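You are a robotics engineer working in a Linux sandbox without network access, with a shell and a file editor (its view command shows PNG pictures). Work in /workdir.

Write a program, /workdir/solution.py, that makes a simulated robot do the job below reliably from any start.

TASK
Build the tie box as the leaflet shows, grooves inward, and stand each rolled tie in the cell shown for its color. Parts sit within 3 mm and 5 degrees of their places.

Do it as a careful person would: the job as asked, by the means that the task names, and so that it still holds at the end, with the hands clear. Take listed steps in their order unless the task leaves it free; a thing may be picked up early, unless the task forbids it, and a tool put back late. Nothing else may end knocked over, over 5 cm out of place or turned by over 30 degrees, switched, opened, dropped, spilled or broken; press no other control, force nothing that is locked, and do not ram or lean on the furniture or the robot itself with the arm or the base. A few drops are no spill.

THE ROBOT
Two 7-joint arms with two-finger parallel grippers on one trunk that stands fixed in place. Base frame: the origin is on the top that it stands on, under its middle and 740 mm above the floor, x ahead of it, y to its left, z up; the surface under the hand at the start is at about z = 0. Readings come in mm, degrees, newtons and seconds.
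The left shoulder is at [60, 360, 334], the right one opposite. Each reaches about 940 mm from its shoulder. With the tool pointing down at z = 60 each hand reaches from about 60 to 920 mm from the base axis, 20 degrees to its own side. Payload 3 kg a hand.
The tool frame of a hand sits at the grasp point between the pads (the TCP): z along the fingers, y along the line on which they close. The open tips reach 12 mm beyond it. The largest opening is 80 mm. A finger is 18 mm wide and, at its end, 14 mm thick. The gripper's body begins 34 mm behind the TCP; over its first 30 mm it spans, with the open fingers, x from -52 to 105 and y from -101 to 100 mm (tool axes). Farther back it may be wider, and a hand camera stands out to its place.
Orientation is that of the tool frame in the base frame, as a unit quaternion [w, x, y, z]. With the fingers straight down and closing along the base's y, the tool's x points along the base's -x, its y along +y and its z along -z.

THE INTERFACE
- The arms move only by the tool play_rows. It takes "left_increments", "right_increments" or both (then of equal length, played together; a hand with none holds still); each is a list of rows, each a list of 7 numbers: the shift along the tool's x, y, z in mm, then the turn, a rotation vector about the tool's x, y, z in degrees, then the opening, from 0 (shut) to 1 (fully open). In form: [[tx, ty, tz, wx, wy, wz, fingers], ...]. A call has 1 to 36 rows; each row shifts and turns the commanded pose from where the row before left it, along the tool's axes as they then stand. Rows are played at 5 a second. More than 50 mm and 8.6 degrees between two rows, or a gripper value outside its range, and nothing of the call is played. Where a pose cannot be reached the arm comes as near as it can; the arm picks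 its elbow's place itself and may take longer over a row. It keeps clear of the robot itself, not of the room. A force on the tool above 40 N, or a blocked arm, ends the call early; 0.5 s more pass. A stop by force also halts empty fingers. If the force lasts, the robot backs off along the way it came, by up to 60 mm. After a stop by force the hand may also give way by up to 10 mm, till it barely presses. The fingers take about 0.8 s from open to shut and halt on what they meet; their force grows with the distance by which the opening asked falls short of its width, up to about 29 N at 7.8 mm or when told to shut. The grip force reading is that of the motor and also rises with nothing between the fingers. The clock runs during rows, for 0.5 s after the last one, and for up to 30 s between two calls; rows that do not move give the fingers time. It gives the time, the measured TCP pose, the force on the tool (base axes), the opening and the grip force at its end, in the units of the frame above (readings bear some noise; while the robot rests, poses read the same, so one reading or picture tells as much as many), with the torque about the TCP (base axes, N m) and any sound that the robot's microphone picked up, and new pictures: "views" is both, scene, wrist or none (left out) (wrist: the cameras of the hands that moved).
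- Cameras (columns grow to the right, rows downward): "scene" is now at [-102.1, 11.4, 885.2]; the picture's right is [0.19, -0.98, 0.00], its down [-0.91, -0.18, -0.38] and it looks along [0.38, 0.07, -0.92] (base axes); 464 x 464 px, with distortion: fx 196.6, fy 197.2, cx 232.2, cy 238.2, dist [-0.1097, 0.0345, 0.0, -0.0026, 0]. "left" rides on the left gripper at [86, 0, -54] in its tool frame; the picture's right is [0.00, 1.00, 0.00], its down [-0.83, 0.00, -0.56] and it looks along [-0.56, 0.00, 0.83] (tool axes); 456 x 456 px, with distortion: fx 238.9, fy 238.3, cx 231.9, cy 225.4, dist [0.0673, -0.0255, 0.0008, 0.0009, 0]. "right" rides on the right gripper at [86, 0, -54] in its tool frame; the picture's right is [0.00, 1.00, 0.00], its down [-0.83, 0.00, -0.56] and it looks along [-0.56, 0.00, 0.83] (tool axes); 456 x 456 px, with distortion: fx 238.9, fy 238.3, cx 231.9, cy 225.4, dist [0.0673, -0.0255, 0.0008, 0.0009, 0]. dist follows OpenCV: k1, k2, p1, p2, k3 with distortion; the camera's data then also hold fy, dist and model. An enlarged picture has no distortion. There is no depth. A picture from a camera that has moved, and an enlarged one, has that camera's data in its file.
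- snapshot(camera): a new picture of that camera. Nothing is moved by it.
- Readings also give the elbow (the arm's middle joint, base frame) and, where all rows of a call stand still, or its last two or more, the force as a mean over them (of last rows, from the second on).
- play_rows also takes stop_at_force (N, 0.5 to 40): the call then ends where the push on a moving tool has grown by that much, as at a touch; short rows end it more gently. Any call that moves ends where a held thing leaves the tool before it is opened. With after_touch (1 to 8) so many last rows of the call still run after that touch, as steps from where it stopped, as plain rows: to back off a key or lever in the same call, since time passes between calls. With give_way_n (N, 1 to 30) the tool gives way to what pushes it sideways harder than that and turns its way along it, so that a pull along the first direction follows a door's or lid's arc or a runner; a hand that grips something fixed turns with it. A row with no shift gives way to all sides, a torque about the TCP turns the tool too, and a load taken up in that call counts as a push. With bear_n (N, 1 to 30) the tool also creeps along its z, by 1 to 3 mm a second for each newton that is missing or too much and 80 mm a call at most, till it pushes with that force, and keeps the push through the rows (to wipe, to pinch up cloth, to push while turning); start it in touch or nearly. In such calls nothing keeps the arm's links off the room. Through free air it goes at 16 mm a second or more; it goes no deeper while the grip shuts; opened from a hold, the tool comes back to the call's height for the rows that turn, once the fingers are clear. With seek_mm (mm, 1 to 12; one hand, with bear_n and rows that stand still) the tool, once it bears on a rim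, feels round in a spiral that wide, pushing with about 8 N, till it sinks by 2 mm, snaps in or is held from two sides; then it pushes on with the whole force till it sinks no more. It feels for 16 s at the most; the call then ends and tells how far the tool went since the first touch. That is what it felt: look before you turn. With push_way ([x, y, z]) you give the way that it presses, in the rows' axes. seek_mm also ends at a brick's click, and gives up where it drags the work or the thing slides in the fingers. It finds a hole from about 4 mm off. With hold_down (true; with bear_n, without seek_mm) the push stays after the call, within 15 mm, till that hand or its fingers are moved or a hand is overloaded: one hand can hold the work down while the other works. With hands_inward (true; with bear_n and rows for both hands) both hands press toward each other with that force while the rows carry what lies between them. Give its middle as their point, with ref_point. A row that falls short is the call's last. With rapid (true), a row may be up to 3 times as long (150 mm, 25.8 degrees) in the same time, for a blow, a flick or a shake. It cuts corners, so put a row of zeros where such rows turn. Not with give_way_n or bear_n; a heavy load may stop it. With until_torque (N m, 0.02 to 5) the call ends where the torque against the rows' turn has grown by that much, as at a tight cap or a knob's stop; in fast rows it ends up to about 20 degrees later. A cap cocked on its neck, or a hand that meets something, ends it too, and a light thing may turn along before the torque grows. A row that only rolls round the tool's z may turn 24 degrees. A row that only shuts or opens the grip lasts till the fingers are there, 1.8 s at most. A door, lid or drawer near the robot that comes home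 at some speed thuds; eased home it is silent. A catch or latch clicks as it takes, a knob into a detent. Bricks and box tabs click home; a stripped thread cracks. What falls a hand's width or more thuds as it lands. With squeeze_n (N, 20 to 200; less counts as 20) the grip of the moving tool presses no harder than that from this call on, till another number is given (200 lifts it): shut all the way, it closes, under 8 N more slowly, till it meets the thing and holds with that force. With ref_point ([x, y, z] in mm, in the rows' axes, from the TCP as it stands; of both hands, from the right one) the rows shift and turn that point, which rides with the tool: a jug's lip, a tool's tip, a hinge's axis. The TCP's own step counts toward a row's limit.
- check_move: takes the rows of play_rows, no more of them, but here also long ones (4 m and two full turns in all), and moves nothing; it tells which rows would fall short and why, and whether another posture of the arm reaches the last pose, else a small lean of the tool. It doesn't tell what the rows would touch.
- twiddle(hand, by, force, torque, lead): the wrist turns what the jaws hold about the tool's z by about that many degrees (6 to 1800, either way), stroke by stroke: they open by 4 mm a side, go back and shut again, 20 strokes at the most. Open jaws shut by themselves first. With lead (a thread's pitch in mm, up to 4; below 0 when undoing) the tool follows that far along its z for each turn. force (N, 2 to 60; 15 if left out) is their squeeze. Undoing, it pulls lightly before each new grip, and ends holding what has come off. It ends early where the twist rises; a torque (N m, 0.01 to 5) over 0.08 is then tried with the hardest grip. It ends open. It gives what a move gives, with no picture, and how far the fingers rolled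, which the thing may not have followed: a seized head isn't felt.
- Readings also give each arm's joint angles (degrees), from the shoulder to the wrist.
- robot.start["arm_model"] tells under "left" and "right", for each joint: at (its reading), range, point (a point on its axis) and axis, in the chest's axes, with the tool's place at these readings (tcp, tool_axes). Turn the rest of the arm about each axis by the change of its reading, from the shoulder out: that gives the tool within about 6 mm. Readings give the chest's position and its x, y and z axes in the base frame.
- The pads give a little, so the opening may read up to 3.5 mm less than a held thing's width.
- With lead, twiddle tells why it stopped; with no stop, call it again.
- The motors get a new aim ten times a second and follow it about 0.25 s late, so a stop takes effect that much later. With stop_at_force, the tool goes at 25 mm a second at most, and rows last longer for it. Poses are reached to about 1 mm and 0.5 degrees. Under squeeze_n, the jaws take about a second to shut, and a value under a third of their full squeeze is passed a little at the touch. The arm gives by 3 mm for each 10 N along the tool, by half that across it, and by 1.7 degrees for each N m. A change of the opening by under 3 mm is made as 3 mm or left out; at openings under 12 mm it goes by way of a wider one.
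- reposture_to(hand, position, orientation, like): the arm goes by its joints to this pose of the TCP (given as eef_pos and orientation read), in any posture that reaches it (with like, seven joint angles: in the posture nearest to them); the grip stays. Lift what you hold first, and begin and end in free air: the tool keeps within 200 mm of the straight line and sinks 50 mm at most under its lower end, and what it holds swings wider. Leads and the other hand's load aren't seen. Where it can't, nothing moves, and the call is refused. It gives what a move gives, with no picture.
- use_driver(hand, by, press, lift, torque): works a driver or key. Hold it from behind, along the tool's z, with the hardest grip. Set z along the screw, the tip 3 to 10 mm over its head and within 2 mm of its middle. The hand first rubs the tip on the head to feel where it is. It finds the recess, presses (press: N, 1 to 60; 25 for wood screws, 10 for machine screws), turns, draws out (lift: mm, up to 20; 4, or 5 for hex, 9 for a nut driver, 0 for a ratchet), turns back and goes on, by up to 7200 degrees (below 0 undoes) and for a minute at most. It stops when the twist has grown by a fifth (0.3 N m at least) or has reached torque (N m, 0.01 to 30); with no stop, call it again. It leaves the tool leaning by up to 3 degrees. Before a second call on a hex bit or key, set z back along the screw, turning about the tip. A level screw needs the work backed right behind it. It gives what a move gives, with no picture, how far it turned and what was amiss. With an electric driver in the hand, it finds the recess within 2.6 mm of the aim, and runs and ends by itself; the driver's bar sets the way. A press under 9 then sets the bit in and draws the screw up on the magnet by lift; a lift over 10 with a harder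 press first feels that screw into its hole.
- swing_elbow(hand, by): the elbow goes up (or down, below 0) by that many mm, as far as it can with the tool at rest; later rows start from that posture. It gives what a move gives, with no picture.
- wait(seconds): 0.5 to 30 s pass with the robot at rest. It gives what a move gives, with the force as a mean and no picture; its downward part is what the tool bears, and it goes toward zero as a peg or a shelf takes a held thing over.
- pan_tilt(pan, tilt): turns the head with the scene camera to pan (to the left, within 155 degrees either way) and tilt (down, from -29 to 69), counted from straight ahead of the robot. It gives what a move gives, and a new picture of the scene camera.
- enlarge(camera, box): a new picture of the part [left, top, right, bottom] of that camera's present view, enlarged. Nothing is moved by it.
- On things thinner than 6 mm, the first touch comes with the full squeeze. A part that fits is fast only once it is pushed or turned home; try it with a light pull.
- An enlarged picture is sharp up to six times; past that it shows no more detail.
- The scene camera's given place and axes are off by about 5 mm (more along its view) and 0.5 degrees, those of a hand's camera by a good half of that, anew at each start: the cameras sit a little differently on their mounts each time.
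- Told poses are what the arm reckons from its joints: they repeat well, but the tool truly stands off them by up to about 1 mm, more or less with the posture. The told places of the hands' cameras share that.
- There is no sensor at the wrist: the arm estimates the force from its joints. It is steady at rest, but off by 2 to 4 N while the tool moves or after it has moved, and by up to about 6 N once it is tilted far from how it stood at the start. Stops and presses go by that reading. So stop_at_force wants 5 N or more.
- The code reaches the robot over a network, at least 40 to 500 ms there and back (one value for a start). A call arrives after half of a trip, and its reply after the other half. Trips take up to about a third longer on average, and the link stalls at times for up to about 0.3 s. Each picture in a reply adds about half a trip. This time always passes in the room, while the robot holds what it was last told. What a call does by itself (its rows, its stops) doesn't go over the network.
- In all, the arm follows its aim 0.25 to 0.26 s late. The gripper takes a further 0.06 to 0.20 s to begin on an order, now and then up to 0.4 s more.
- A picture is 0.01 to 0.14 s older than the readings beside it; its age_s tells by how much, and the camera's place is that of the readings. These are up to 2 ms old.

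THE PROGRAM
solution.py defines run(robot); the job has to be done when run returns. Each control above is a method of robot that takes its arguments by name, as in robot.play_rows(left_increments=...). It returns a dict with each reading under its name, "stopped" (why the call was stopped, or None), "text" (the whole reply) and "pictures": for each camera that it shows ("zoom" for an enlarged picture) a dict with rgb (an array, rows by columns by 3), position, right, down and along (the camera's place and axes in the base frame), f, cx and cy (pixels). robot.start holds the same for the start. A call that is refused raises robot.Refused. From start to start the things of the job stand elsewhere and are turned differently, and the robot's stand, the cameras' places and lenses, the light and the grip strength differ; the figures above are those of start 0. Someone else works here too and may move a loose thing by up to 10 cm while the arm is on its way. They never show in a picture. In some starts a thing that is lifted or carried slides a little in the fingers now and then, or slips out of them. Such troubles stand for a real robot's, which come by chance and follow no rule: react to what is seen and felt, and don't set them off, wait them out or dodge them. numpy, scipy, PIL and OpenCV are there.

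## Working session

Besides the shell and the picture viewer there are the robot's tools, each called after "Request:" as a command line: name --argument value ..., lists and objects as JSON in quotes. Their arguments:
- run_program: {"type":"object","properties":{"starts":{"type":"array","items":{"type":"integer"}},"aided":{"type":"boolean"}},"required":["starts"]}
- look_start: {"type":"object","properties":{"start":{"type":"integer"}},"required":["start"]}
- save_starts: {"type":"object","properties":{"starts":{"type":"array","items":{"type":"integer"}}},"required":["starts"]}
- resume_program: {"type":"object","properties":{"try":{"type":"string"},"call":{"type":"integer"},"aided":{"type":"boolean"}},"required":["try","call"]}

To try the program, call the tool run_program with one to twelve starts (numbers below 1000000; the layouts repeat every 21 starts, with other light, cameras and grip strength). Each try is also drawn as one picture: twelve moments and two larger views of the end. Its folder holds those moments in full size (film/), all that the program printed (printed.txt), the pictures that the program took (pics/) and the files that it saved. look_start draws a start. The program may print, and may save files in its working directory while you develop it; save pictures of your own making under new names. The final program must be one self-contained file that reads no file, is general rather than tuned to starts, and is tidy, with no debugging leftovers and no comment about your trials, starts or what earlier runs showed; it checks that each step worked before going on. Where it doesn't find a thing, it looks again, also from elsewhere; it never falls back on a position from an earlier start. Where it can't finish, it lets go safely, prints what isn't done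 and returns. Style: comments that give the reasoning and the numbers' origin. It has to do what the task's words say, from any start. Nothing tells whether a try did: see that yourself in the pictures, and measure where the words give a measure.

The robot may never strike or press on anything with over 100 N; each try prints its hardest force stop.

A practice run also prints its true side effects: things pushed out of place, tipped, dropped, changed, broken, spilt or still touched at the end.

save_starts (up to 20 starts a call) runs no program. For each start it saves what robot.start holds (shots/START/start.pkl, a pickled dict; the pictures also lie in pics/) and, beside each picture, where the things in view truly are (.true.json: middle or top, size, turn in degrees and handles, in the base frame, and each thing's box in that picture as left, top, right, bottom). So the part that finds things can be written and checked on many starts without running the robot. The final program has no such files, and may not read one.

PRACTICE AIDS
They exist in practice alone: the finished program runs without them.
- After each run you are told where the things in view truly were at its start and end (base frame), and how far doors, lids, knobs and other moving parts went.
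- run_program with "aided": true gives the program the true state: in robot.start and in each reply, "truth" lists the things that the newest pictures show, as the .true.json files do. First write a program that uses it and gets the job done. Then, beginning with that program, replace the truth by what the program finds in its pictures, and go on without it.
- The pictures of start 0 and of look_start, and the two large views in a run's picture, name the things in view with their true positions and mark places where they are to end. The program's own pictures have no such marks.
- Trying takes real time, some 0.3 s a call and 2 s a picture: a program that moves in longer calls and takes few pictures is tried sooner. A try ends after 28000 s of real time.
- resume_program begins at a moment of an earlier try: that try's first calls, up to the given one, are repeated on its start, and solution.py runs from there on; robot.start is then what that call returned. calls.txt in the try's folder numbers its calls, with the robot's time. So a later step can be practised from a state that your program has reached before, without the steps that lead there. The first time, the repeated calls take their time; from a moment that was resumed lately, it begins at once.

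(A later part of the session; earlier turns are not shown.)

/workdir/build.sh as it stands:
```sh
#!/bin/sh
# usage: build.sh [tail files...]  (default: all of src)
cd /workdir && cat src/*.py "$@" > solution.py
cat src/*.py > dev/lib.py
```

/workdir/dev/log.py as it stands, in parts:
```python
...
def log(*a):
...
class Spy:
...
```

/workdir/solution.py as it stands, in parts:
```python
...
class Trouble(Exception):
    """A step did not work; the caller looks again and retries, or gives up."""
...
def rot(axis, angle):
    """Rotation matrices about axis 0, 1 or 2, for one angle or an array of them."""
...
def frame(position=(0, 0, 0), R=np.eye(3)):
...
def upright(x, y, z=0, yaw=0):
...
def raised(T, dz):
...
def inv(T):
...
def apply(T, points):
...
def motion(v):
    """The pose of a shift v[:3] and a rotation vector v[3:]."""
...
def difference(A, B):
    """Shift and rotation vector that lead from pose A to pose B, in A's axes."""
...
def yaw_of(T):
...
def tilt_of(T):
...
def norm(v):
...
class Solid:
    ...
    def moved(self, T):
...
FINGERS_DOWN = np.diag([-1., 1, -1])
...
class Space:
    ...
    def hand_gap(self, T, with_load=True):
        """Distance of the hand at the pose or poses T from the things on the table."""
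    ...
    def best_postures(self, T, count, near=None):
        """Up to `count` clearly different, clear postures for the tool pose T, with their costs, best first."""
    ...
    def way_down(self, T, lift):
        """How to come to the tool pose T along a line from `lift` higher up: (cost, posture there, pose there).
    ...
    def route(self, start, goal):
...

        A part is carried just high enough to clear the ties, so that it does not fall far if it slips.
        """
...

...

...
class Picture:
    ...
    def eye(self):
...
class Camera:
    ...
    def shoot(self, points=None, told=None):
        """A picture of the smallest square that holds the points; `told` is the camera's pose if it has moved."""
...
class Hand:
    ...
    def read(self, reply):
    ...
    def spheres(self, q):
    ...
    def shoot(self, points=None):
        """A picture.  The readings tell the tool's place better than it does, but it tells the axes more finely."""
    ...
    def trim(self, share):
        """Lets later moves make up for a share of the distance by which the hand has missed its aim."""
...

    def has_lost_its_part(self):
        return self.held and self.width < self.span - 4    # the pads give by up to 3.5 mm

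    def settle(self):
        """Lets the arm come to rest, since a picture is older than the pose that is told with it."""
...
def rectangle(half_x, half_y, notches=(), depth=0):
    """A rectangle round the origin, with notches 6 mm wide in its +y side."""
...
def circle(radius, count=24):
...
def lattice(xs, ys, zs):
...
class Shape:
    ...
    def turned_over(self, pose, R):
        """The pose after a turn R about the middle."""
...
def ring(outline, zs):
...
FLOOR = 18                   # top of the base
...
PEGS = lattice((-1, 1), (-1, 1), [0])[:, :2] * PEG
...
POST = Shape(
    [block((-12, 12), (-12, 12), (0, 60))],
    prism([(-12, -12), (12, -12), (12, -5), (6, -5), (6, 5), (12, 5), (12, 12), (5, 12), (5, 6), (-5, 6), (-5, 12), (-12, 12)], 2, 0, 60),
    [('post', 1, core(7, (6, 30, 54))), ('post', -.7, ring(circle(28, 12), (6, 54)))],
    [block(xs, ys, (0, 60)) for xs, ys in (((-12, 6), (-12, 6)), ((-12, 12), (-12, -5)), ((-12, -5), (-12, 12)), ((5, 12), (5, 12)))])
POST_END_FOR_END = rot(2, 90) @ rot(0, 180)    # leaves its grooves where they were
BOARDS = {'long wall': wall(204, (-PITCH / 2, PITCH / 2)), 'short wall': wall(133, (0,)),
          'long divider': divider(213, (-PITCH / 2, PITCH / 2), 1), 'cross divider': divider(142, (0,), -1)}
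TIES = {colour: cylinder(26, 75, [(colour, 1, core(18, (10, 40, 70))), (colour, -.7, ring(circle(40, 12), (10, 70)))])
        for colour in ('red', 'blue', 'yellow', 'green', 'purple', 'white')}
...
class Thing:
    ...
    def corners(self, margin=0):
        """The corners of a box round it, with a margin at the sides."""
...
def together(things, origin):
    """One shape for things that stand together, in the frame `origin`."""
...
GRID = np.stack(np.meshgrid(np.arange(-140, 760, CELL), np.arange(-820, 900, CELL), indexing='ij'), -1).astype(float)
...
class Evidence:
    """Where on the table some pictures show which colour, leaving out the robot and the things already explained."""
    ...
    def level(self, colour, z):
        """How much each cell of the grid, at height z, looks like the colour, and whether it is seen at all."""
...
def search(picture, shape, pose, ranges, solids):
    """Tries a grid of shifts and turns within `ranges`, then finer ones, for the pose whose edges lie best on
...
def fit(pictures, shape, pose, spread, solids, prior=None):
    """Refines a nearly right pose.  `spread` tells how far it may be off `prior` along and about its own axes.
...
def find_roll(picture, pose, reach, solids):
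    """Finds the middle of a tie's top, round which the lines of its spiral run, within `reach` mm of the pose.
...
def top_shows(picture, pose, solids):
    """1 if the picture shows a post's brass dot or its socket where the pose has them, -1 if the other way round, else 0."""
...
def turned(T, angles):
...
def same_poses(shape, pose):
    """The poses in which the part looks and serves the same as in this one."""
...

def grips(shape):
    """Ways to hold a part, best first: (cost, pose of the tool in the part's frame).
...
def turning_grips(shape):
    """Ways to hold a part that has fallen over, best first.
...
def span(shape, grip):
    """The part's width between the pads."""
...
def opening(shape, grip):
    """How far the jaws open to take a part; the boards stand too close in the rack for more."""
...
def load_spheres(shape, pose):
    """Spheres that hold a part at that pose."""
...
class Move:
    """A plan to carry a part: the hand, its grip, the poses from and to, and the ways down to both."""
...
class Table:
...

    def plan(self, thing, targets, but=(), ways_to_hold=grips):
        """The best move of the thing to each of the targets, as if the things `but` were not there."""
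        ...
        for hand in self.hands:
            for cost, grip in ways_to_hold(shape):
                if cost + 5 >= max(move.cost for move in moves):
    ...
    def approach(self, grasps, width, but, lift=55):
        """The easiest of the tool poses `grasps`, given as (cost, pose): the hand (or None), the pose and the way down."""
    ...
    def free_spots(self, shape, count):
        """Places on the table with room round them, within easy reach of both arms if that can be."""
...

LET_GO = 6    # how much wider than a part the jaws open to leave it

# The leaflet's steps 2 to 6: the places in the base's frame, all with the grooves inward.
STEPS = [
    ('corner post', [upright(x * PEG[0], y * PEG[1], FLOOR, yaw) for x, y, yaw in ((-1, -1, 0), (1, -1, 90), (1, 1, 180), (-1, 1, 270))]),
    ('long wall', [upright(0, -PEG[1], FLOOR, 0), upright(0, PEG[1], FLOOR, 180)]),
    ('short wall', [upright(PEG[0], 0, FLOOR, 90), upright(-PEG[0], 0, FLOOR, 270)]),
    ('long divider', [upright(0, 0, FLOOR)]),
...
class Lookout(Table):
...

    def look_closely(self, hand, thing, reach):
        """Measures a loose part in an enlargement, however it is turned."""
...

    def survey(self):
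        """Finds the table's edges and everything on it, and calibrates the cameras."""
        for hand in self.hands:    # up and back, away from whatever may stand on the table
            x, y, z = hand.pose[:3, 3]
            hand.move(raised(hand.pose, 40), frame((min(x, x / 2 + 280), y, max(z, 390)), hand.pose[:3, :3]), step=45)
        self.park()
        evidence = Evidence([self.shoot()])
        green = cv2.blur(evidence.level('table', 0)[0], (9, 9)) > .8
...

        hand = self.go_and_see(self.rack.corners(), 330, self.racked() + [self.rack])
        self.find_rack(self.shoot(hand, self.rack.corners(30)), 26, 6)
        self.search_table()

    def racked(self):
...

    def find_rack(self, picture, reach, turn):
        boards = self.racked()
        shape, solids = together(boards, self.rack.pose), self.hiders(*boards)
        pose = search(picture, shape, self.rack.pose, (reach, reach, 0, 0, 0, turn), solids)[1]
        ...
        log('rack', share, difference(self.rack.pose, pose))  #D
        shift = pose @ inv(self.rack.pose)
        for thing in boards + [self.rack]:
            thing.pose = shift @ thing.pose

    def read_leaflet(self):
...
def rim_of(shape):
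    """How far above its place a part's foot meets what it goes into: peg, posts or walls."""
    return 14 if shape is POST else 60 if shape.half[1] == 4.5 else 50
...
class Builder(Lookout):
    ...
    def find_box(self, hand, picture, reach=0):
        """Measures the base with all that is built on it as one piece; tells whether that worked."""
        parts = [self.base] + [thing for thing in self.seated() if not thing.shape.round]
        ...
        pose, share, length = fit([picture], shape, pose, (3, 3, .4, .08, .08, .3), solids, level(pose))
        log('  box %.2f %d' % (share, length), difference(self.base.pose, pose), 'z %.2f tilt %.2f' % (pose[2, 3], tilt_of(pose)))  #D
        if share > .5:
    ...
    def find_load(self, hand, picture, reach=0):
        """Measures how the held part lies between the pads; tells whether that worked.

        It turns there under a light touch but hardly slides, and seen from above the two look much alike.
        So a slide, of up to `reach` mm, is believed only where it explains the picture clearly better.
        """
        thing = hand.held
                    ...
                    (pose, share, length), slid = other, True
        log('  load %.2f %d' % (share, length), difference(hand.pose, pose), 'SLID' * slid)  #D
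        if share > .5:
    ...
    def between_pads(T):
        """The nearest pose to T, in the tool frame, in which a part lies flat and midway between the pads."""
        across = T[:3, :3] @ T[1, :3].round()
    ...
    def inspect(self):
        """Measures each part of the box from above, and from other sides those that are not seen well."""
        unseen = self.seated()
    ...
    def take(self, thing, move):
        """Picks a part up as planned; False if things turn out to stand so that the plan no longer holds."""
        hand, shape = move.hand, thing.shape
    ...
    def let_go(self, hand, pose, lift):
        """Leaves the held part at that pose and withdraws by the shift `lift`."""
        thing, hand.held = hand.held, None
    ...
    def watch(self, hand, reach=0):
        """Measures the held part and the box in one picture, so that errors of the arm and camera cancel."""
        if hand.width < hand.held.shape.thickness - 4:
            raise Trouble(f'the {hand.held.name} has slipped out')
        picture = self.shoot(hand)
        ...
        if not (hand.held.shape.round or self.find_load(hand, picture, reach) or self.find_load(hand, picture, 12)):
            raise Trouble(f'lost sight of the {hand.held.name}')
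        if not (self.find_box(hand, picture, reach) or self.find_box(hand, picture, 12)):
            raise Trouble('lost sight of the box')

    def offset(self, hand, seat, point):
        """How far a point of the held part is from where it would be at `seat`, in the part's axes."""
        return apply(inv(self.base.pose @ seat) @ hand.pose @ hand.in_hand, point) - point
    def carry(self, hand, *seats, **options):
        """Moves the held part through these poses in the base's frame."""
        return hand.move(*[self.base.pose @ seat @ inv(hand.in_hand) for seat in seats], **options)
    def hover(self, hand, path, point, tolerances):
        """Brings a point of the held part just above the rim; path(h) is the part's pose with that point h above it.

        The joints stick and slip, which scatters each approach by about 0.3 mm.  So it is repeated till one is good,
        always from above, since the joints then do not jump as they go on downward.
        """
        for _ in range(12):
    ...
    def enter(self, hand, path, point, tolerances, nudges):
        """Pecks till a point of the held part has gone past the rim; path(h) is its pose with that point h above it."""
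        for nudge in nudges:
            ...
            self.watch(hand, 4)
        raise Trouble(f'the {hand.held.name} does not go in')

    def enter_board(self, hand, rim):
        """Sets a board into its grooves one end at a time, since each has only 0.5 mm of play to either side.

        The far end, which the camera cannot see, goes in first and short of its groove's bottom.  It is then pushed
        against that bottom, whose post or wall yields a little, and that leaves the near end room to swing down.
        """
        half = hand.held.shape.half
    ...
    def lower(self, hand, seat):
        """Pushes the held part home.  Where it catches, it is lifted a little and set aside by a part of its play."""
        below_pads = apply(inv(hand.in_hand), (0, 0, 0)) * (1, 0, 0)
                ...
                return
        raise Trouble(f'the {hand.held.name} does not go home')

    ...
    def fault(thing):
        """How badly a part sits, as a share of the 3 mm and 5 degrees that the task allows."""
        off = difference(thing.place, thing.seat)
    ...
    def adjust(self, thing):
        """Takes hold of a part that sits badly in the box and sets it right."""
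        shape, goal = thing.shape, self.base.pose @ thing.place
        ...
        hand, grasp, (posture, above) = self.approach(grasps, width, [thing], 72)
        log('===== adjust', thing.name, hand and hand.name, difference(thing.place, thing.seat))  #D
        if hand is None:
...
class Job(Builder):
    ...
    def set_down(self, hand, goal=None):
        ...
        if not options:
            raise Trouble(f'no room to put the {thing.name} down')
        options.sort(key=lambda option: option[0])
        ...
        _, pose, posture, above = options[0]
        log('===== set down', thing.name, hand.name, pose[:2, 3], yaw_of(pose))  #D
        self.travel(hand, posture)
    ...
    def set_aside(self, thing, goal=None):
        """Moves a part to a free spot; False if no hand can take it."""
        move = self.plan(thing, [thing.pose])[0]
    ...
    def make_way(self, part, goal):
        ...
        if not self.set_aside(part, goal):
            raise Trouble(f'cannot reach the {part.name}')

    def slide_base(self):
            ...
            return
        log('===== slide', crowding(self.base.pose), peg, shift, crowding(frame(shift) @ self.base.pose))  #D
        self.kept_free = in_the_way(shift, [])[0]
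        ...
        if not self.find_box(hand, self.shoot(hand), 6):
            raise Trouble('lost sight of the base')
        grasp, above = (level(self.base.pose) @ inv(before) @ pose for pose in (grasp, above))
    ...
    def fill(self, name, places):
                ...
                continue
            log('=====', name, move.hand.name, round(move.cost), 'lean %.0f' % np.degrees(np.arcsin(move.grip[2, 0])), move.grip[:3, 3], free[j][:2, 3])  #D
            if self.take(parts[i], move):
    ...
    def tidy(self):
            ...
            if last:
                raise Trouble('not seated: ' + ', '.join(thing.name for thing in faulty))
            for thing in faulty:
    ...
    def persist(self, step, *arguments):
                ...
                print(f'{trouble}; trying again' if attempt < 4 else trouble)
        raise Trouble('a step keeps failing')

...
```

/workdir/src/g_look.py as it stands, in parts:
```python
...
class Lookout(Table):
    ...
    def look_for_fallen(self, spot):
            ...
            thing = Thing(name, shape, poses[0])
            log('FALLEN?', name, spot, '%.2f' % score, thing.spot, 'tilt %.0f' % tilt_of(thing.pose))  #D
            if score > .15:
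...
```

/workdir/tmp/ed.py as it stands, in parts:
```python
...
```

```bash
cd /workdir && cp -r src tmp/src_mid && cat > src/h_build.py <<'E'


# ---------------------------------------------------------------------------------------------- building

def rim_of(shape):
    """How far above its place a part's foot meets what it goes into: peg, posts or walls."""
    return 14 if shape is POST else 60 if shape.thickness == 9 else 50


def ends_of(shape):
    return lattice((-shape.half[0], shape.half[0]), [0], [0])


def between_pads(shape, T):
    """The nearest pose to T, in the tool frame, in which a part lies flat and midway between the pads."""
    across = T[:3, :3] @ T[1, :3].round()
    R = Rotation.from_rotvec(np.cross(across, (0, 1, 0))).as_matrix() @ T[:3, :3]
    return frame((T @ shape.middle)[:3, 3] * (1, 0, 1), R) @ inv(shape.middle)


# Offsets to try where a part catches: it has 0.5 mm of play to each side.
SIDEWAYS = 0, 0, .5, -.5, 0, .9, -.9, .3, -.3, 1.3, -1.3, .6, -.6, 1.8, -1.8
AROUND = np.vstack([(0, 0), circle(.7, 4), circle(1.2, 8)[1::2], circle(1.4, 4)])
WORTH_ADJUSTING = .65    # of the task's tolerance; the rest is about what the measuring may be off by


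class Builder(Lookout):
    """Takes parts and puts them into the box."""

    def seated(self):
        return [thing for thing in self.things if thing.seat is not None]

    def put_base(self, pose):
        self.base.pose = pose
        for thing in self.seated():
            thing.pose = pose @ thing.seat

    def find_box(self, picture, reach=0):
        """Measures the base with all that is built on it as one piece; tells whether that worked."""
        parts = [self.base] + [thing for thing in self.seated() if not thing.shape.round]
        shape, solids, pose = together(parts, self.base.pose), self.hiders(*parts), self.base.pose
        if reach:
            pose = search(picture, shape, level(pose), (reach, reach, 0, 0, 0, reach / 3), solids)[1]
        # Height and tilt are left as free as the arm's told pose is unsure.
        pose, share, length = fit([picture], shape, pose, (3, 3, .4, .08, .08, .3), solids, level(pose))
        log('  box %.2f %d' % (share, length), difference(self.base.pose, pose), 'z %.2f tilt %.2f' % (pose[2, 3], tilt_of(pose)))  #D
        if share > .5:
            self.put_base(pose)
        return share > .5

    def find_load(self, hand, picture, reach=0):
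        """Measures how the held part lies between the pads; tells whether that worked.

        It turns there under a light touch but hardly slides, and seen from above the two look much alike.
        So a slide, of up to `reach` mm, is believed only where it explains the picture clearly better.
        """
        thing = hand.held
        thing.pose, solids = hand.pose @ hand.gripped, self.hiders(thing)
        shape, start = together([thing], hand.pose), hand.pose @ hand.in_hand @ inv(hand.gripped)
        pose, share, length = fit([picture], shape, start, (.15, .3, .15, .1, 3, .1), solids, hand.pose)
        slid = False
        if reach:
            for guess in start, *(search(picture, shape, start, (r, 0, r, 0, r, 0), solids)[1] for r in (reach / 2, reach)):
                prior = hand.pose @ motion(difference(hand.pose, guess) * (1, 0, 1, 0, 1, 0))
                other = fit([picture], shape, guess, (3, .3, 3, .1, 3, .1), solids, prior)
                if other[2] > (1 if slid else 1.1) * length:
                    (pose, share, length), slid = other, True
        log('  load %.2f %d' % (share, length), difference(hand.pose, pose), 'SLID' * slid)  #D
        if share > .5:
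            hand.in_hand = inv(hand.pose) @ pose @ hand.gripped
            if slid:
                hand.gripped = between_pads(thing.shape, hand.in_hand)
        return share > .5

    def find_seat(self, thing, picture):
        """Measures how a part sits in the box.  Returns how well it shows: over 0.6 if well, under 0.4 if it is gone."""
        solids = self.hiders(thing)
        if thing.shape.round:
            pose, score = find_roll(picture, thing.pose, 10, solids)
            score *= 1.5
        else:
            # Height and lean hardly show from above, so they are held at those of a part that is home.
            pose, score, length = fit([picture], thing.shape, thing.pose, (1, 1, .05, .1, .05, 2), solids,
                                      self.base.pose @ level(thing.seat, FLOOR))
            score = min(score, length / 160)
        if score > .6:
            thing.pose, thing.seat = pose, inv(self.base.pose) @ pose
        log('  seat', thing.name, '%.2f' % score, score > .6, difference(thing.place, thing.seat))  #D
        return score

    def inspect(self):
        """Measures each part of the box from above, and from other sides those that are not seen well."""
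        scores, found = dict.fromkeys(self.seated(), 0), False
        for rank in range(4):
            hand = self.go_and_see(apply(self.base.pose, ring(PEGS, (FLOOR, 72))), 270, [self.base] + self.seated(), rank)
            picture = self.shoot(hand, apply(self.base.pose, ring(rectangle(140, 105), (0, 72))))
            if self.find_box(picture, 6) or self.find_box(picture, 20):
                scores, found = {thing: max(score, self.find_seat(thing, picture)) for thing, score in scores.items()}, True
                self.put_base(level(self.base.pose))
                if min(scores.values(), default=1) > .6:
                    return
            else:
                self.put_base(self.search_moved([self.base] + self.seated(), self.base.pose))
        if not found:
            raise Trouble('cannot find the box')
        for thing, score in scores.items():
            if score < .45:
                self.forget(thing)

    def fitted(self, shape, place):
        """Where a part enters best, given how the parts that it goes into really stand."""
        if shape is POST:    # outward within its play, which leaves the walls more room
            return place @ frame((-.25, -.25, 0))
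        if shape.round:
            return place
        ends = apply(place, ends_of(shape) + (0, 0, 50))
        for end in ends:
            holder = min(self.seated(), key=lambda thing: thing.shape.hull[0].moved(thing.place).distance(end))
            end[:] = apply(holder.seat @ inv(holder.place), end)
        return upright(*ends.mean(0)[:2], FLOOR, np.degrees(np.arctan2(*(ends[1] - ends[0])[1::-1])))

    def home(self, shape, place):
        """Where a part is pushed home.  A board draws its holders to the middle of their play, but a cross divider
        has to meet the slot of the long one."""
        if shape is BOARDS['cross divider']:
            long, = self.named('long divider')
            return frame((long.seat @ inv(long.place) @ place - place)[:3, 3] * (1, 1, 0)) @ place
        return place if shape.long else self.fitted(shape, place)

    def take(self, thing, move):
        """Picks a part up as planned; False if things turn out to stand so that the plan no longer holds."""
        hand, shape, width = move.hand, thing.shape, span(thing.shape, move.grip)
        hand.grip(opening(shape, move.grip))
        self.travel(hand, move.pick[0])
        picture = self.shoot(hand)
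        self.take_stock(hand, [picture])
        if thing in self.racked() and not self.find_rack(picture, 4, 1):
            self.search_rack()
            return False
        if thing not in self.things or not self.confirm(hand, thing):
            return False
        source = most_like(shape, thing.pose, move.source)
        grasp, off = source @ move.grip, difference(move.source, source)
        above = frame((move.pick[1] - move.source @ move.grip)[:3, 3]) @ grasp
        way = np.array([grasp + share * (above - grasp) for share in (0, .2, .4, .7, 1)])
        if norm(off[:3]) > 15 or norm(off[3:]) > 8 or self.space(hand, hand.width, [thing]).hand_gap(way).min() < -1:
            return False
        if shape.long and width > shape.thickness:    # its edges are thin, so the fingertips go down to what it lies on
            grasp = grasp @ frame((0, 0, 2.5))
        if not self.close_on(hand, above, grasp, width):
            self.forget(thing)
            return False
        self.things.remove(thing)
        hand.hold(thing, between_pads(shape, inv(hand.pose) @ source), width)
        hand.move(above)
        return True

    @staticmethod
    def close_on(hand, above, grasp, width):
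        """Comes down from `above` and grips something of that width; False, and back up, if that is not what it meets."""
        before = hand.opening
        hand.move(above)
        hand.trim(.5)
        if hand.move(grasp, stop_at_force=8) or norm((hand.pose - grasp)[:3, 3]) < 5:
            hand.grip(0)
            log('gripped', hand.width, difference(grasp, hand.pose), hand.force)  #D
            if abs(hand.width - width + 1) < 3:
                return True
            hand.grip(before)
        log('MISSED', difference(grasp, hand.pose))  #D
        hand.move(above)
        return False

    def let_go(self, hand, pose, lift):
        """Leaves the held part at that pose and withdraws by the shift `lift`."""
        thing, hand.held = hand.held, None
        thing.pose = pose
        self.things.append(thing)
        hand.grip(hand.span + LET_GO)
        hand.move(frame(lift) @ hand.aim)

    def watch(self, hand, reach=0):
        """Measures the held part and the box in one picture, so that errors of the arm and camera cancel."""
        if hand.has_lost_its_part():
            raise Trouble(f'the {hand.held.name} has slipped out')
        picture = self.shoot(hand)
        # A tie has no sharp outline, and with 7 mm of room to each side its pose at the grip is good enough.
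        if not (hand.held.shape.round or self.find_load(hand, picture, reach) or self.find_load(hand, picture, 12)):
            raise Trouble(f'lost sight of the {hand.held.name}')
        if not (self.find_box(picture, reach) or self.find_box(picture, 12)):
            raise Trouble('lost sight of the box')

    def offset(self, hand, seat, point):
        """How far a point of the held part is from where it would be at `seat`, in the part's axes."""
        return apply(inv(self.base.pose @ seat) @ hand.pose @ hand.in_hand, point) - point

    def carry(self, hand, *seats, **options):
        """Moves the held part through these poses in the base's frame."""
        return hand.move(*[self.base.pose @ seat @ inv(hand.in_hand) for seat in seats], **options)

    def hover(self, hand, path, point, tolerances):
        """Brings a point of the held part just above the rim; path(h) is the part's pose with that point h above it.

        The joints stick and slip, which scatters each approach by about 0.3 mm.  So it is repeated till one is good,
        always from above, since the joints then do not jump as they go on downward.
        """
        for _ in range(12):
            self.carry(hand, *map(path, (9, 6, 4, 2.5)))
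            if (np.abs(self.offset(hand, path(2.5), point)) < tolerances).all():
                self.watch(hand)
                if (np.abs(self.offset(hand, path(2.5), point)) < tolerances).all():
                    return
            log('  hover', self.offset(hand, path(2.5), point))  #D
            hand.trim(.5)

    def enter(self, hand, path, point, tolerances, nudges):
        """Pecks till a point of the held part has gone past the rim; path(h) is its pose with that point h above it."""
        for nudge in nudges:
            def nudged(height):
                return path(height) @ frame((*nudge, 0))

            self.hover(hand, nudged, point, tolerances)
            before = self.offset(hand, path(0), point)  #D
            self.carry(hand, nudged(-4.5), stop_at_force=8)
            self.watch(hand)
            after = self.offset(hand, path(0), point)  #D
            log('PECK', hand.held.name, np.array(point), nudge, before, after, 'IN' if after[2] < -2.3 else 'BLOCKED', hand.force)  #D
            if self.offset(hand, path(0), point)[2] < -2.3:
                return
            self.carry(hand, nudged(6))
            self.watch(hand, 4)
        raise Trouble(f'the {hand.held.name} does not go in')

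    def enter_board(self, hand, rim):
        """Sets a board into its grooves one end at a time, since each has only 0.5 mm of play to either side.

        The far end, which the camera cannot see, goes in first and short of its groove's bottom.  It is then pushed
        against that bottom, whose post or wall yields a little, and that leaves the near end room to swing down.
        """
        half = hand.held.shape.half
        way = -np.sign(hand.in_hand[0, 0])
        far = way * np.array([half[0], 0, 0])

        def sloping(along, far_height, near_height):
            slope = way * np.degrees(np.arcsin((near_height - far_height) / 2 / half[0]))
            return rim @ frame(far + (way * along, 0, far_height), rot(1, slope)) @ frame(-far)

        nudges = [(0, side) for side in SIDEWAYS]
        self.enter(hand, lambda height: sloping(-half[1] / 2.8, height, height + 11), far, (.7, .25, 1), nudges)
        self.enter(hand, lambda height: sloping(.8, -5.5, height), -far, (.5, .25, 1), nudges)

    def lower(self, hand, seat):
        """Pushes the held part home.  Where it catches, it is lifted a little and set aside by a part of its play."""
        def height():    # straight below the pads, where it does not change if the part turns between them
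            return self.offset(hand, seat, inv(hand.in_hand)[:3, 3] * (1, 0, 0))[2]

        shape = hand.held.shape
        for nudge in AROUND[:9]:
            nudged = seat @ frame((*nudge, 0))
            slowly = [z for z in (5, 3.5, 2, .5, -1, -2) if z < height()]    # for a soft landing
            self.carry(hand, *[raised(nudged, z) for z in (height(), *slowly)], stop_at_force=8)
            self.watch(hand)
            log('LOWER', nudge, '%.1f' % height(), hand.force, bool(hand.stopped))  #D
            log('  ends', self.offset(hand, seat, ends_of(hand.held.shape)).ravel())  #D
            if height() < (10 if shape.round else 1.8):    # a tie may have slid down in the fingers unseen
                return
            self.carry(hand, raised(nudged, np.clip(rim_of(shape) - 3, height() + 1.5, height() + 6)), stop_at_force=12)
            self.watch(hand, 6)
        raise Trouble(f'the {hand.held.name} does not go home')

    def insert(self, hand, move, place):
        """Carries the held part to its place in the box and leaves it there."""
        thing, shape = hand.held, hand.held.shape
        self.travel(hand, move.place[0])
        self.watch(hand, 6)
        place = most_like(shape, place, inv(self.base.pose) @ move.target)
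        rim, seat = raised(self.fitted(shape, place), rim_of(shape)), self.home(shape, place)
        if shape.long:
            self.enter_board(hand, rim)
        elif shape is POST:    # the peg's tip is tapered
            self.enter(hand, lambda height: raised(rim, height), np.zeros(3), (.6, .6, 1), 1.7 * AROUND)
        else:
            self.hover(hand, lambda height: raised(rim, height + 2), np.zeros(3), (.8, .8, 2))
        self.lower(hand, seat)
        thing.place, thing.seat = place, seat
        self.let_go(hand, self.base.pose @ seat, (move.place[1] - move.target @ move.grip)[:3, 3])
        self.review(hand, thing)

    def review(self, hand, thing):
        """Measures a part of the box from just above it; tells whether it shows well."""
        picture = self.shoot(hand)
        seen = self.find_box(picture, 2) and self.find_seat(thing, picture) > .6
        self.put_base(level(self.base.pose))
        return seen

    @staticmethod
    def fault(thing):
        """How badly a part sits, as a share of the 3 mm and 5 degrees that the task allows."""
        off = difference(thing.place, thing.seat)
        return max(norm(off[:3]) / 3, norm(off[3:]) / 5)

    def adjust(self, thing):
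        """Takes hold of a part that sits badly in the box and sets it right."""
        shape, goal = thing.shape, self.base.pose @ thing.place
        # The jaws close square to the part's place, which turns a twisted post back; there they stay over the walls.
        square = frame(thing.pose[:3, 3] + (0, 0, 13 * (shape is POST)), goal[:3, :3])
        grasps = [(cost, same @ grip) for cost, grip in grips(shape) for same in same_poses(shape, square)]
        width = shape.thickness + LET_GO + 2 * (shape is POST)
        hand, grasp, (posture, above) = self.approach(grasps, width, [thing], 72)
        log('===== adjust', thing.name, hand and hand.name, difference(thing.place, thing.seat))  #D
        if hand is None:
            return
        hand.grip(width)
        self.travel(hand, posture)
        before = thing.pose
        self.review(hand, thing)
        grasp, above = (frame((thing.pose - before)[:3, 3]) @ pose for pose in (grasp, above))
        if self.fault(thing) < WORTH_ADJUSTING or not self.close_on(hand, above, grasp, shape.thickness):
            return
        shift = (self.base.pose @ thing.place - thing.pose)[:3, 3]
        if shape.round:
            hand.move(raised(grasp, 3), frame(shift + (0, 0, 3)) @ grasp)
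        hand.move(frame(shift - (0, 0, 1.5)) @ grasp, step=1.5, stop_at_force=10)
        hand.grip(width)
        hand.move(frame(shift) @ above)
        thing.seat = thing.place
        self.put_base(self.base.pose)
        self.review(hand, thing)

    def tidy(self):
        """Checks every part of the box and sets right those that have used up most of their tolerance."""
        for last in False, False, False, True:
            self.inspect()
            faulty = [thing for thing in self.seated() if self.fault(thing) > (1 if last else WORTH_ADJUSTING)]
            if not faulty:
                return
            if last:
                raise Trouble('not seated: ' + ', '.join(thing.name for thing in faulty))
            for thing in faulty:
                self.adjust(thing)
E
cat > src/i_job.py <<'E'


# ---------------------------------------------------------------------------------------------- making room

STANDING = [np.eye(3)]


def lying(shape):
    """The quarter turns that lay a part on its side."""
    return [rot(axis, angle) for axis in ((0,) if shape.long else (0, 1)) for angle in (90, -90)]


class Mover(Builder):
    """Moves things on the table: out of the hands' way, or back on their feet."""

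    def ways_to_rest(self, hand, shape, grip, turns, but=()):
        """Where the hand can leave a part after one of these turns, best first: (cost, posture, pose above, part's pose)."""
        space = self.space(hand, span(shape, grip) + LET_GO, but)
        poses = [upright(*spot, 0, yaw) @ shape.resting(R) for spot in self.free_spots(shape, 6) for yaw in range(0, 360, 30) for R in turns]
        ways = [(*space.way_down(raised(pose, 3) @ grip, 60), pose) for pose in poses]
        return sorted((way for way in ways if way[1] is not None), key=lambda way: way[0])

    def set_down(self, hand, goal=None):
        """Stands the held part on the table, so that it can be carried on to `goal` well, or else lays it there."""
        thing, shape, grip = hand.held, hand.held.shape, inv(hand.gripped)
        ways = self.ways_to_rest(hand, shape, grip, STANDING)
        if goal is not None:
            ways = sorted(ways[:24:2], key=lambda way: way[0] + self.plan(Thing(thing.name, shape, way[3]), [goal])[0].cost)
        ways = ways or self.ways_to_rest(hand, shape, grip, lying(shape))
        if not ways:
            raise Trouble(f'no room to put the {thing.name} down')
        _, posture, above, pose = ways[0]
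        log('===== set down', thing.name, hand.name, round(ways[0][0]), pose[:2, 3], yaw_of(pose), 'tilt %.0f' % tilt_of(pose))  #D
        self.travel(hand, posture)
        lift = (above - pose @ grip)[:3, 3]
        if not shape.round:
            self.find_load(hand, self.shoot(hand), 6) or self.find_load(hand, self.shoot(hand), 15)
        grasp = pose @ inv(hand.in_hand)
        hand.move(raised(grasp, 14), stop_at_force=12)
        hand.move(raised(grasp, -6), step=2, stop_at_force=8)
        log('down', (hand.pose @ hand.in_hand - pose)[:3, 3], hand.force)  #D
        self.let_go(hand, frame((hand.pose - grasp)[:3, 3] * (1, 1, 0)) @ pose, lift)
        self.confirm(hand, thing)

    def plan_handover(self, giver):
        """How the other hand can take a board by its faces from one that holds it by its edges.

        Both lean toward each other, 82 mm apart along the board, which leaves 36 mm between the grippers.
        Returns the giver's posture, the taker's grip, and its posture and pose before it closes in.
        """
        taker, shape, held = self.other(giver), giver.held.shape, inv(giver.gripped)
        along = held[0, 3] - 82 * np.sign(held[0, 3])
        grips = turned(frame((along, 0, shape.height - 10), FINGERS_DOWN), (0, 180))
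        space, options = self.space(giver, giver.width, load=load_spheres(shape, giver.gripped)), []
        for x, z, yaw, roll in itertools.product((350, 450, 550), (180, 270), range(0, 360, 30), (30, 45, 60)):
            pose = frame((x, 0, z), rot(2, yaw) @ rot(0, -roll * np.sign(held[1, 2])))
            if space.hand_gap(pose @ held) > 30:
                options += [(cost + z / 10 + abs(roll - 45) / 2, q, pose) for cost, q in space.best_postures(pose @ held, 1)]
        best = np.inf, None
        for cost, q, pose in sorted(options, key=lambda option: option[0]):
            for grip in grips * int(cost + 30 < best[0]):
                more, *way = self.space(taker, HANDOVER_OPENING, other=giver.spheres(q)).way_down(pose @ grip, 40)
                best = min(best, (cost + more, q, grip, *way), key=lambda option: option[0])
        if best[1] is None:
            raise Trouble(f'cannot hand the {giver.held.name} over')
        log('===== hand over', giver.name, round(best[0]), best[1], best[3], best[4][:3, 3])  #D
        return best[1:]

    def hand_over(self, giver):
        """Passes a board that is held by its edges, and so cannot be stood up, to the other hand."""
        taker, thing, shape = self.other(giver), giver.held, giver.held.shape
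        q, grip, posture, _ = self.plan_handover(giver)
        self.travel(giver, q)
        self.find_load(giver, self.shoot(giver), 6)
        taker.grip(HANDOVER_OPENING)
        self.go(taker, posture)
        pictures, pose = [self.shoot(hand) for hand in self.hands], giver.pose @ giver.in_hand
        pose, share, length = fit(pictures, shape, pose, (2, 2, 2, 1, 1, 3), [])
        log('  handed %.2f %d' % (share, length), difference(giver.pose @ giver.in_hand, pose))  #D
        if share < .5 or not self.close_on(taker, pose @ grip @ frame((0, 0, -50)), pose @ grip, shape.thickness):
            raise Trouble(f'the {taker.name} hand does not get hold of the {thing.name}')
        giver.held = None
        taker.hold(thing, between_pads(shape, inv(taker.pose) @ pose), shape.thickness)
        giver.grip(giver.span + 14)
        giver.move(giver.aim @ frame((0, 0, -45)))
        return taker

    def plan_lift(self, thing, but=()):
        """The best way to take a part in order to stand it on the table."""
        shape = thing.shape
        if tilt_of(thing.pose) < 50:
            return self.plan(thing, [thing.pose], but)[0]
        moves = [self.plan(thing, [thing.pose], but, [grip])[0] for grip in turning_grips(shape)]
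        moves = sorted((move for move in moves if move.hand), key=lambda move: move.cost)
        return next((move for move in moves if shape.long or self.ways_to_rest(move.hand, shape, move.grip, STANDING, [thing])),
                    moves[0] if moves else Move())

    def set_aside(self, thing, goal=None):
        """Moves a part to a free spot; False if no hand can take it."""
        move = self.plan_lift(thing)
        log('===== set aside', thing.name, move.hand and (move.hand.name, round(move.cost), move.grip[:3, 3], move.grip[:3, 2]))  #D
        if move.hand and self.take(thing, move):
            by_edges = thing.shape.long and move.hand.span > thing.shape.thickness
            self.set_down(self.hand_over(move.hand) if by_edges else move.hand, goal)
        return bool(move.hand)

    def make_room(self, things, spots, possible):
        """Sets aside one of the things near the spots, if `possible(some things)` says that it helps to be rid of them."""
        nearest = sorted(things, key=lambda thing: norm(thing.spot - np.array(spots)).min())[:5]
        for count in range(1, len(nearest) + 1):
            if possible(nearest[:count]) and any(self.set_aside(thing) for thing in nearest[:count][::-1]):
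                return True
        return False

    def clear_away(self, part, goal=None):
        """Gets a part out to a free spot, or does what comes first for that."""
        others = [thing for thing in self.spare() if thing is not part]
        if not (self.set_aside(part, goal) or self.make_room(others, [part.spot], lambda but: self.plan_lift(part, but).hand)):
            raise Trouble(f'cannot reach the {part.name}')

    def plan_slide(self):
        """The peg and the shift that draw the base away from the arms' feet, if a peg stands too near one for the hands.

        It is pulled nearly along the diagonal through that peg, so that it trails without turning.
        """
        def crowding(pose):    # about the cost of planning a post onto the worst peg
            feet = np.array([hand.arm.shoulder[:2] for hand in self.hands] + [(0, 0)])
            return max(200 - norm(apply(pose, ring(PEGS, [0]))[:, None, :2] - feet).min(), 0) ** 2 / 50

        fixed = [thing for thing in self.things if thing is not self.base and thing not in self.loose()]
        best = crowding(self.base.pose) - 10, None, None
        for peg, angle, distance in itertools.product(ring(PEGS, [0]), (0, -12, 12, -24, 24), (30, 42, 60, 80, 100)):
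            shift = distance * rot(2, angle) @ self.base.pose[:3, :3] @ peg / norm(peg)
            cost = crowding(frame(shift) @ self.base.pose) + .2 * distance + .2 * abs(angle) + 30 * (distance > 45)
            if cost < best[0] and not self.in_the_way(shift, fixed):
                best = min(best, (cost + 15 * len(self.in_the_way(shift, self.loose())), peg, shift), key=lambda option: option[0])
        return best[1:]

    def in_the_way(self, shift, things):
        """Those of the things that the base would come near if it slid by the shift."""
        points = apply(self.base.pose, lattice(np.linspace(-127, 127, 27), np.linspace(-91, 91, 19), [10]))
        points = np.vstack([points + shift / 2, points + shift])
        return [thing for thing in things if min(solid.distance(points).min() for solid in thing.solids) < 9]

    def slide_base(self):
        """Draws the base out by a peg if the hands need more room, or clears its way; False if there is nothing to do."""
        peg, shift = self.plan_slide()
        if peg is None:
            return False
        log('===== slide', peg, shift)  #D
        self.kept_free = [self.base.solids[0].moved(frame(share * shift)) for share in (.5, 1)]
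        if self.in_the_way(shift, self.loose()):
            return any(self.set_aside(thing) for thing in self.in_the_way(shift, self.loose()))
        space = self.space(self.hands[0], 20, [self.base])
        grasps = [(lean, self.base.pose @ frame(peg + (0, 0, FLOOR + 15 + lean / 8), rot(2, yaw) @ FINGERS_DOWN @ rot(1, lean)))
                  for lean in (0, 15, 30) for yaw in range(0, 360, 90)]
        hand, grasp, (posture, above) = self.approach([(cost, grasp) for cost, grasp in grasps if space.hand_gap(frame(shift) @ grasp) > 3], 20, [self.base])
        if hand is None:
            return False
        hand.grip(20)
        self.travel(hand, posture)
        before = self.base.pose
        if not self.find_box(self.shoot(hand), 6):
            raise Trouble('lost sight of the base')
        grasp, above = (level(self.base.pose) @ inv(before) @ pose for pose in (grasp, above))
        if self.close_on(hand, above, grasp, 8):
            hand.move(frame(shift) @ grasp, stop_at_force=18)
            self.put_base(level(hand.pose @ inv(grasp) @ self.base.pose))
            hand.grip(20)
            hand.move(frame((above - grasp)[:3, 3]) @ hand.aim)
        self.inspect()
        return True


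# ---------------------------------------------------------------------------------------------- the job

class Job(Mover):
    """Works through the leaflet's steps, and tries again after a mishap."""

    def __init__(self, robot):
        super().__init__(robot)
        self.steps = list(STEPS)    # those for the ties are added once the leaflet is read
        self.goal = None            # where the part in hand is bound for

    def open_steps(self):
        """The steps that are not done yet, each with its free places."""
        def free(name, place):
            return not any(thing.name == name and norm((thing.place - place)[:3, 3]) < 1 for thing in self.seated())

        steps = [(name, [place for place in places if free(name, place)]) for name, places in self.steps]
        return [(name, places) for name, places in steps if places]

    def adopt(self):
        """Counts a part as built in if it has dropped into a place of its own, and checks it there."""
        for thing, (name, places) in itertools.product(self.spare(), self.open_steps()):
            for place in places * (thing.name == name):
                seat, rough = inv(self.base.pose) @ thing.pose, 4 if thing.shape.round else 1
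                place = most_like(thing.shape, place, seat)
                off = difference(place, seat)
                if norm(off[:3]) < 2.5 * rough and norm(off[3:]) < 8 * rough:
                    thing.place, thing.seat = place, place @ frame((*off[:2], 0))
                    log('===== adopt', name, off)  #D
                    return self.inspect()

    def fill(self, parts, places):
        """Puts one of the parts into one of the places, or makes room for that."""
        moves = [self.plan(thing, [self.base.pose @ place for place in places]) for thing in parts]
        costs = np.minimum([[move.cost for move in row] for row in moves], 1e4)
        i, j = min(zip(*linear_sum_assignment(costs)), key=lambda pair: costs[pair])
        part, move, self.goal = parts[i], moves[i][j], self.base.pose @ places[j]
        if move.hand is None:
            others = [thing for thing in self.loose() if thing is not part]
            if not self.make_room(others, [part.spot, self.goal[:2, 3]], lambda but: self.plan(part, [self.goal], but)[0].hand):
                self.clear_away(part, self.goal)    # to where another grip is possible
            return
        log('=====', part.name, move.hand.name, round(move.cost), 'lean %.0f' % np.degrees(np.arcsin(move.grip[2, 0])), move.grip[:3, 3], places[j][:2, 3])  #D
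        if self.take(part, move):
            self.insert(move.hand, move, places[j])
            if part.shape.long or part.shape is POST and len(places) == 1:    # the next board goes by these measures
                self.inspect()

    def advance(self):
        """Does the next thing that the box needs; False if it needs nothing more."""
        self.search_table()
        self.adopt()
        astray = [thing for thing in self.spare() if thing.fallen or self.base.solids[0].distance(np.r_[thing.spot, 9]) < 10]
        if not astray and len(self.spare()) in (len(TIES), 0):    # the box stands, or it is full
            self.tidy()
        if self.missing() or not self.open_steps():
            return bool(self.missing())
        name, places = self.open_steps()[0]
        if astray and (astray[0].name != name or tilt_of(astray[0].pose) > (6 if astray[0].shape.round else 50)):
            self.clear_away(astray[0], self.base.pose @ places[0] if astray[0].name == name else None)
        elif astray or self.seated() or not self.slide_base():
            self.fill(astray[:1] or [thing for thing in self.spare() if thing.name == name], places)
        return True

    def free_hands(self):
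        """Brings the hands up and clear, and puts down what they hold."""
        for hand in self.hands:
            hand.settle()
            if hand.has_lost_its_part():
                log('DROPPED', hand.held.name, hand.pose[:3, 3])  #D
                self.leads.append((2, (hand.pose @ hand.in_hand @ hand.held.shape.middle)[:2, 3]))
                hand.held = None
        for hand in self.hands:
            hand.aim, lift = hand.pose, (165 if hand.held else 125) - hand.pose[2, 3]
            if not hand.held and hand.opening < hand.width + 1 - 2 * (hand.width > 70):
                hand.grip(hand.width + LET_GO)
            if lift > 0:
                try:
                    hand.move(raised(hand.pose, lift), stop_at_force=15)
                except Trouble:    # no room straight up: back along the fingers
                    hand.move(hand.pose @ frame((0, 0, -min(lift, 60))), stop_at_force=15)
        for hand in self.hands:
            if hand.held:
                self.set_down(hand, self.goal)

    def persist(self, step, *repairs):
        """Does a step; if it goes wrong, does the repairs and tries again, six times in all."""
        for attempt in range(6):
            try:
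                for repair in repairs * bool(attempt):
                    repair()
                return step()
            except (Trouble, self.robot.Refused, ValueError) as trouble:
                log('TROUBLE', traceback.format_exc(-2))  #D
                print(f'{trouble}; looking again')
        raise Trouble('a step keeps failing')

    def prepare(self):
        self.persist(self.withdraw, self.free_hands)
        self.persist(self.survey, self.free_hands)
        colours = self.persist(self.read_leaflet, self.free_hands)
        self.steps += [(colour + ' tie', [cell]) for colour, cell in zip(colours, CELLS)]

    def build(self):
        counts = []
        while self.persist(self.advance, self.free_hands, self.follow_leads, self.inspect):
            counts.append(len(self.seated()))
            if len(counts) - np.argmax(counts) > 15:
                raise Trouble('no part has gone in for a long time')
        self.persist(self.park, self.free_hands)

    def stand_down(self):
        """Leaves the hands empty and clear.  A part that has no free spot is lowered where it is, not dropped."""
        try:
            self.free_hands()
        except Trouble:
            for hand in self.hands:
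                if hand.held:
                    hand.move(raised(hand.pose, -hand.pose[2, 3]), stop_at_force=8)
                    self.let_go(hand, hand.pose @ hand.in_hand, (0, 0, 80))
        self.park()


def run(robot):
    job = Job(robot)
    try:
        job.prepare()
        job.build()
        print('The box is built and each tie stands in its cell.')
    except Exception as trouble:    # whatever it is, the hands must not be left holding or touching anything
        log(traceback.format_exc())  #D
        undone = [f'{len(places)} x {name}' for name, places in job.open_steps()] + ['the ties'] * (len(job.steps) == len(STEPS))
        print(f'Giving up: {trouble}.  Not done: {", ".join(undone) or "the last check"}.')
        try:
            job.stand_down()
        except (Trouble, robot.Refused) as trouble:
            print(f'The arms stay where they are: {trouble}.')
E
python - <<'E'
import sys; sys.path.insert(0,'tmp')
from ed import sub
sub('c','''    def has_lost_its_part(self):''','''    def hold(self, thing, pose, span):
        self.held, self.in_hand, self.gripped, self.span = thing, pose, pose, span

    def has_lost_its_part(self):''')
sub('f','''def grips(shape):''','''def most_like(shape, pose, other):
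    """The one of them that is turned most like the other pose."""
    return min(same_poses(shape, pose), key=lambda same: norm(difference(other, same)[3:]))


def grips(shape):''')
sub('f','but=(), ways_to_hold=grips):','but=(), ways_to_hold=None):')
sub('f','in ways_to_hold(shape):','in ways_to_hold or grips(shape):')
sub('f','''LET_GO = 6    # how much wider than a part the jaws open to leave it
''','''LET_GO = 6               # how much wider than a part the jaws open to leave it
HANDOVER_OPENING = 26    # leaves 8 mm to each side of a board that the other hand holds
''')
sub('g','''    def look_closely(self, hand, thing, reach):''','''    def confirm(self, hand, thing):
        """Measures a part from just above it, and checks which way round it is.  If it is not there, it is searched for."""
        if thing.shape.round and thing.fallen:    # its spiral does not show
            return True
        picture = self.shoot(hand, thing.corners(25))
        turns = (0,) if thing.fallen or thing.shape is not POST else range(0, 360, 90)
        if not self.locate(picture, thing, 5, turns, 1 if thing in self.racked() else 4):
            self.forget(thing)
            return False
        if thing.shape is POST and top_shows(picture, thing.pose, self.hiders(thing)) < 0:
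            log('FLIPPED')  #D
            thing.pose = POST.turned_over(thing.pose, POST_END_FOR_END)
        return True

    def look_closely(self, hand, thing, reach):''')
sub('g','''    def survey(self):
        """Finds the table's edges and everything on it, and calibrates the cameras."""
        for hand in self.hands:    # up and back, away from whatever may stand on the table
            x, y, z = hand.pose[:3, 3]
            hand.move(raised(hand.pose, 40), frame((min(x, x / 2 + 280), y, max(z, 390)), hand.pose[:3, :3]), step=45)
        self.park()
''','''    def search_moved(self, things, pose):
        """Finds things again that have been moved as one, by up to 130 mm; returns where `pose` has gone with them."""
        turns = list(np.arange(-40, 41, 4) + yaw_of(pose))
        return Evidence(self.overview()).best(together(things, pose), norm(GRID - pose[:2, 3]) < 130, turns=turns)[1]

    def withdraw(self):
        """Brings the hands up and back, away from whatever may stand on the table."""
        for hand in self.hands:
            x, y, z = hand.pose[:3, 3]
            hand.move(raised(hand.pose, 40), frame((min(x, x / 2 + 280), y, max(z, 390)), hand.pose[:3, :3]), step=45)

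    def survey(self):
        """Finds the table's edges, the leaflet, the base and the rack, and calibrates the cameras."""
        self.park()
        self.things = []
''')
sub('g','''        hand = self.go_and_see(self.rack.corners(), 330, self.racked() + [self.rack])
        self.find_rack(self.shoot(hand, self.rack.corners(30)), 26, 6)
        self.search_table()
''','''        if not self.look_at_rack():
            raise Trouble('cannot find the rack')
''')
sub('g','''    def find_rack(self, picture, reach, turn):
        boards = self.racked()
''','''    def put_rack(self, pose):
        shift = pose @ inv(self.rack.pose)
        for thing in self.racked() + [self.rack]:
            thing.pose = shift @ thing.pose

    def find_rack(self, picture, reach, turn):
        """Measures the rack by the boards in it; tells whether that worked."""
        boards = self.racked()
''')
sub('g','''        shift = pose @ inv(self.rack.pose)
        for thing in boards + [self.rack]:
            thing.pose = shift @ thing.pose
''','''        if share > .6:
            self.put_rack(pose)
        return share > .6

    def look_at_rack(self):
        hand = self.go_and_see(self.rack.corners(), 330, self.racked() + [self.rack])
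        return self.find_rack(self.shoot(hand, self.rack.corners(30)), 26, 6)

    def search_rack(self):
        """Finds the rack after it has been moved, or else concludes that the boards have left it."""
        before = self.rack.pose
        self.put_rack(self.search_moved(self.racked(), before))
        if not self.look_at_rack():
            self.put_rack(before)
            for thing in self.racked():
                self.forget(thing)
''')
E
cat > dev/main.py <<'E'


_run=run
def run(robot):
    _run(Spy(robot))
E
./build.sh dev/log.py dev/main.py && python -m pyflakes solution.py 2>&1 | head; python -c "import ast;ast.parse(open('solution.py').read())"
```

```text
python3.13: No module named pyflakes
```

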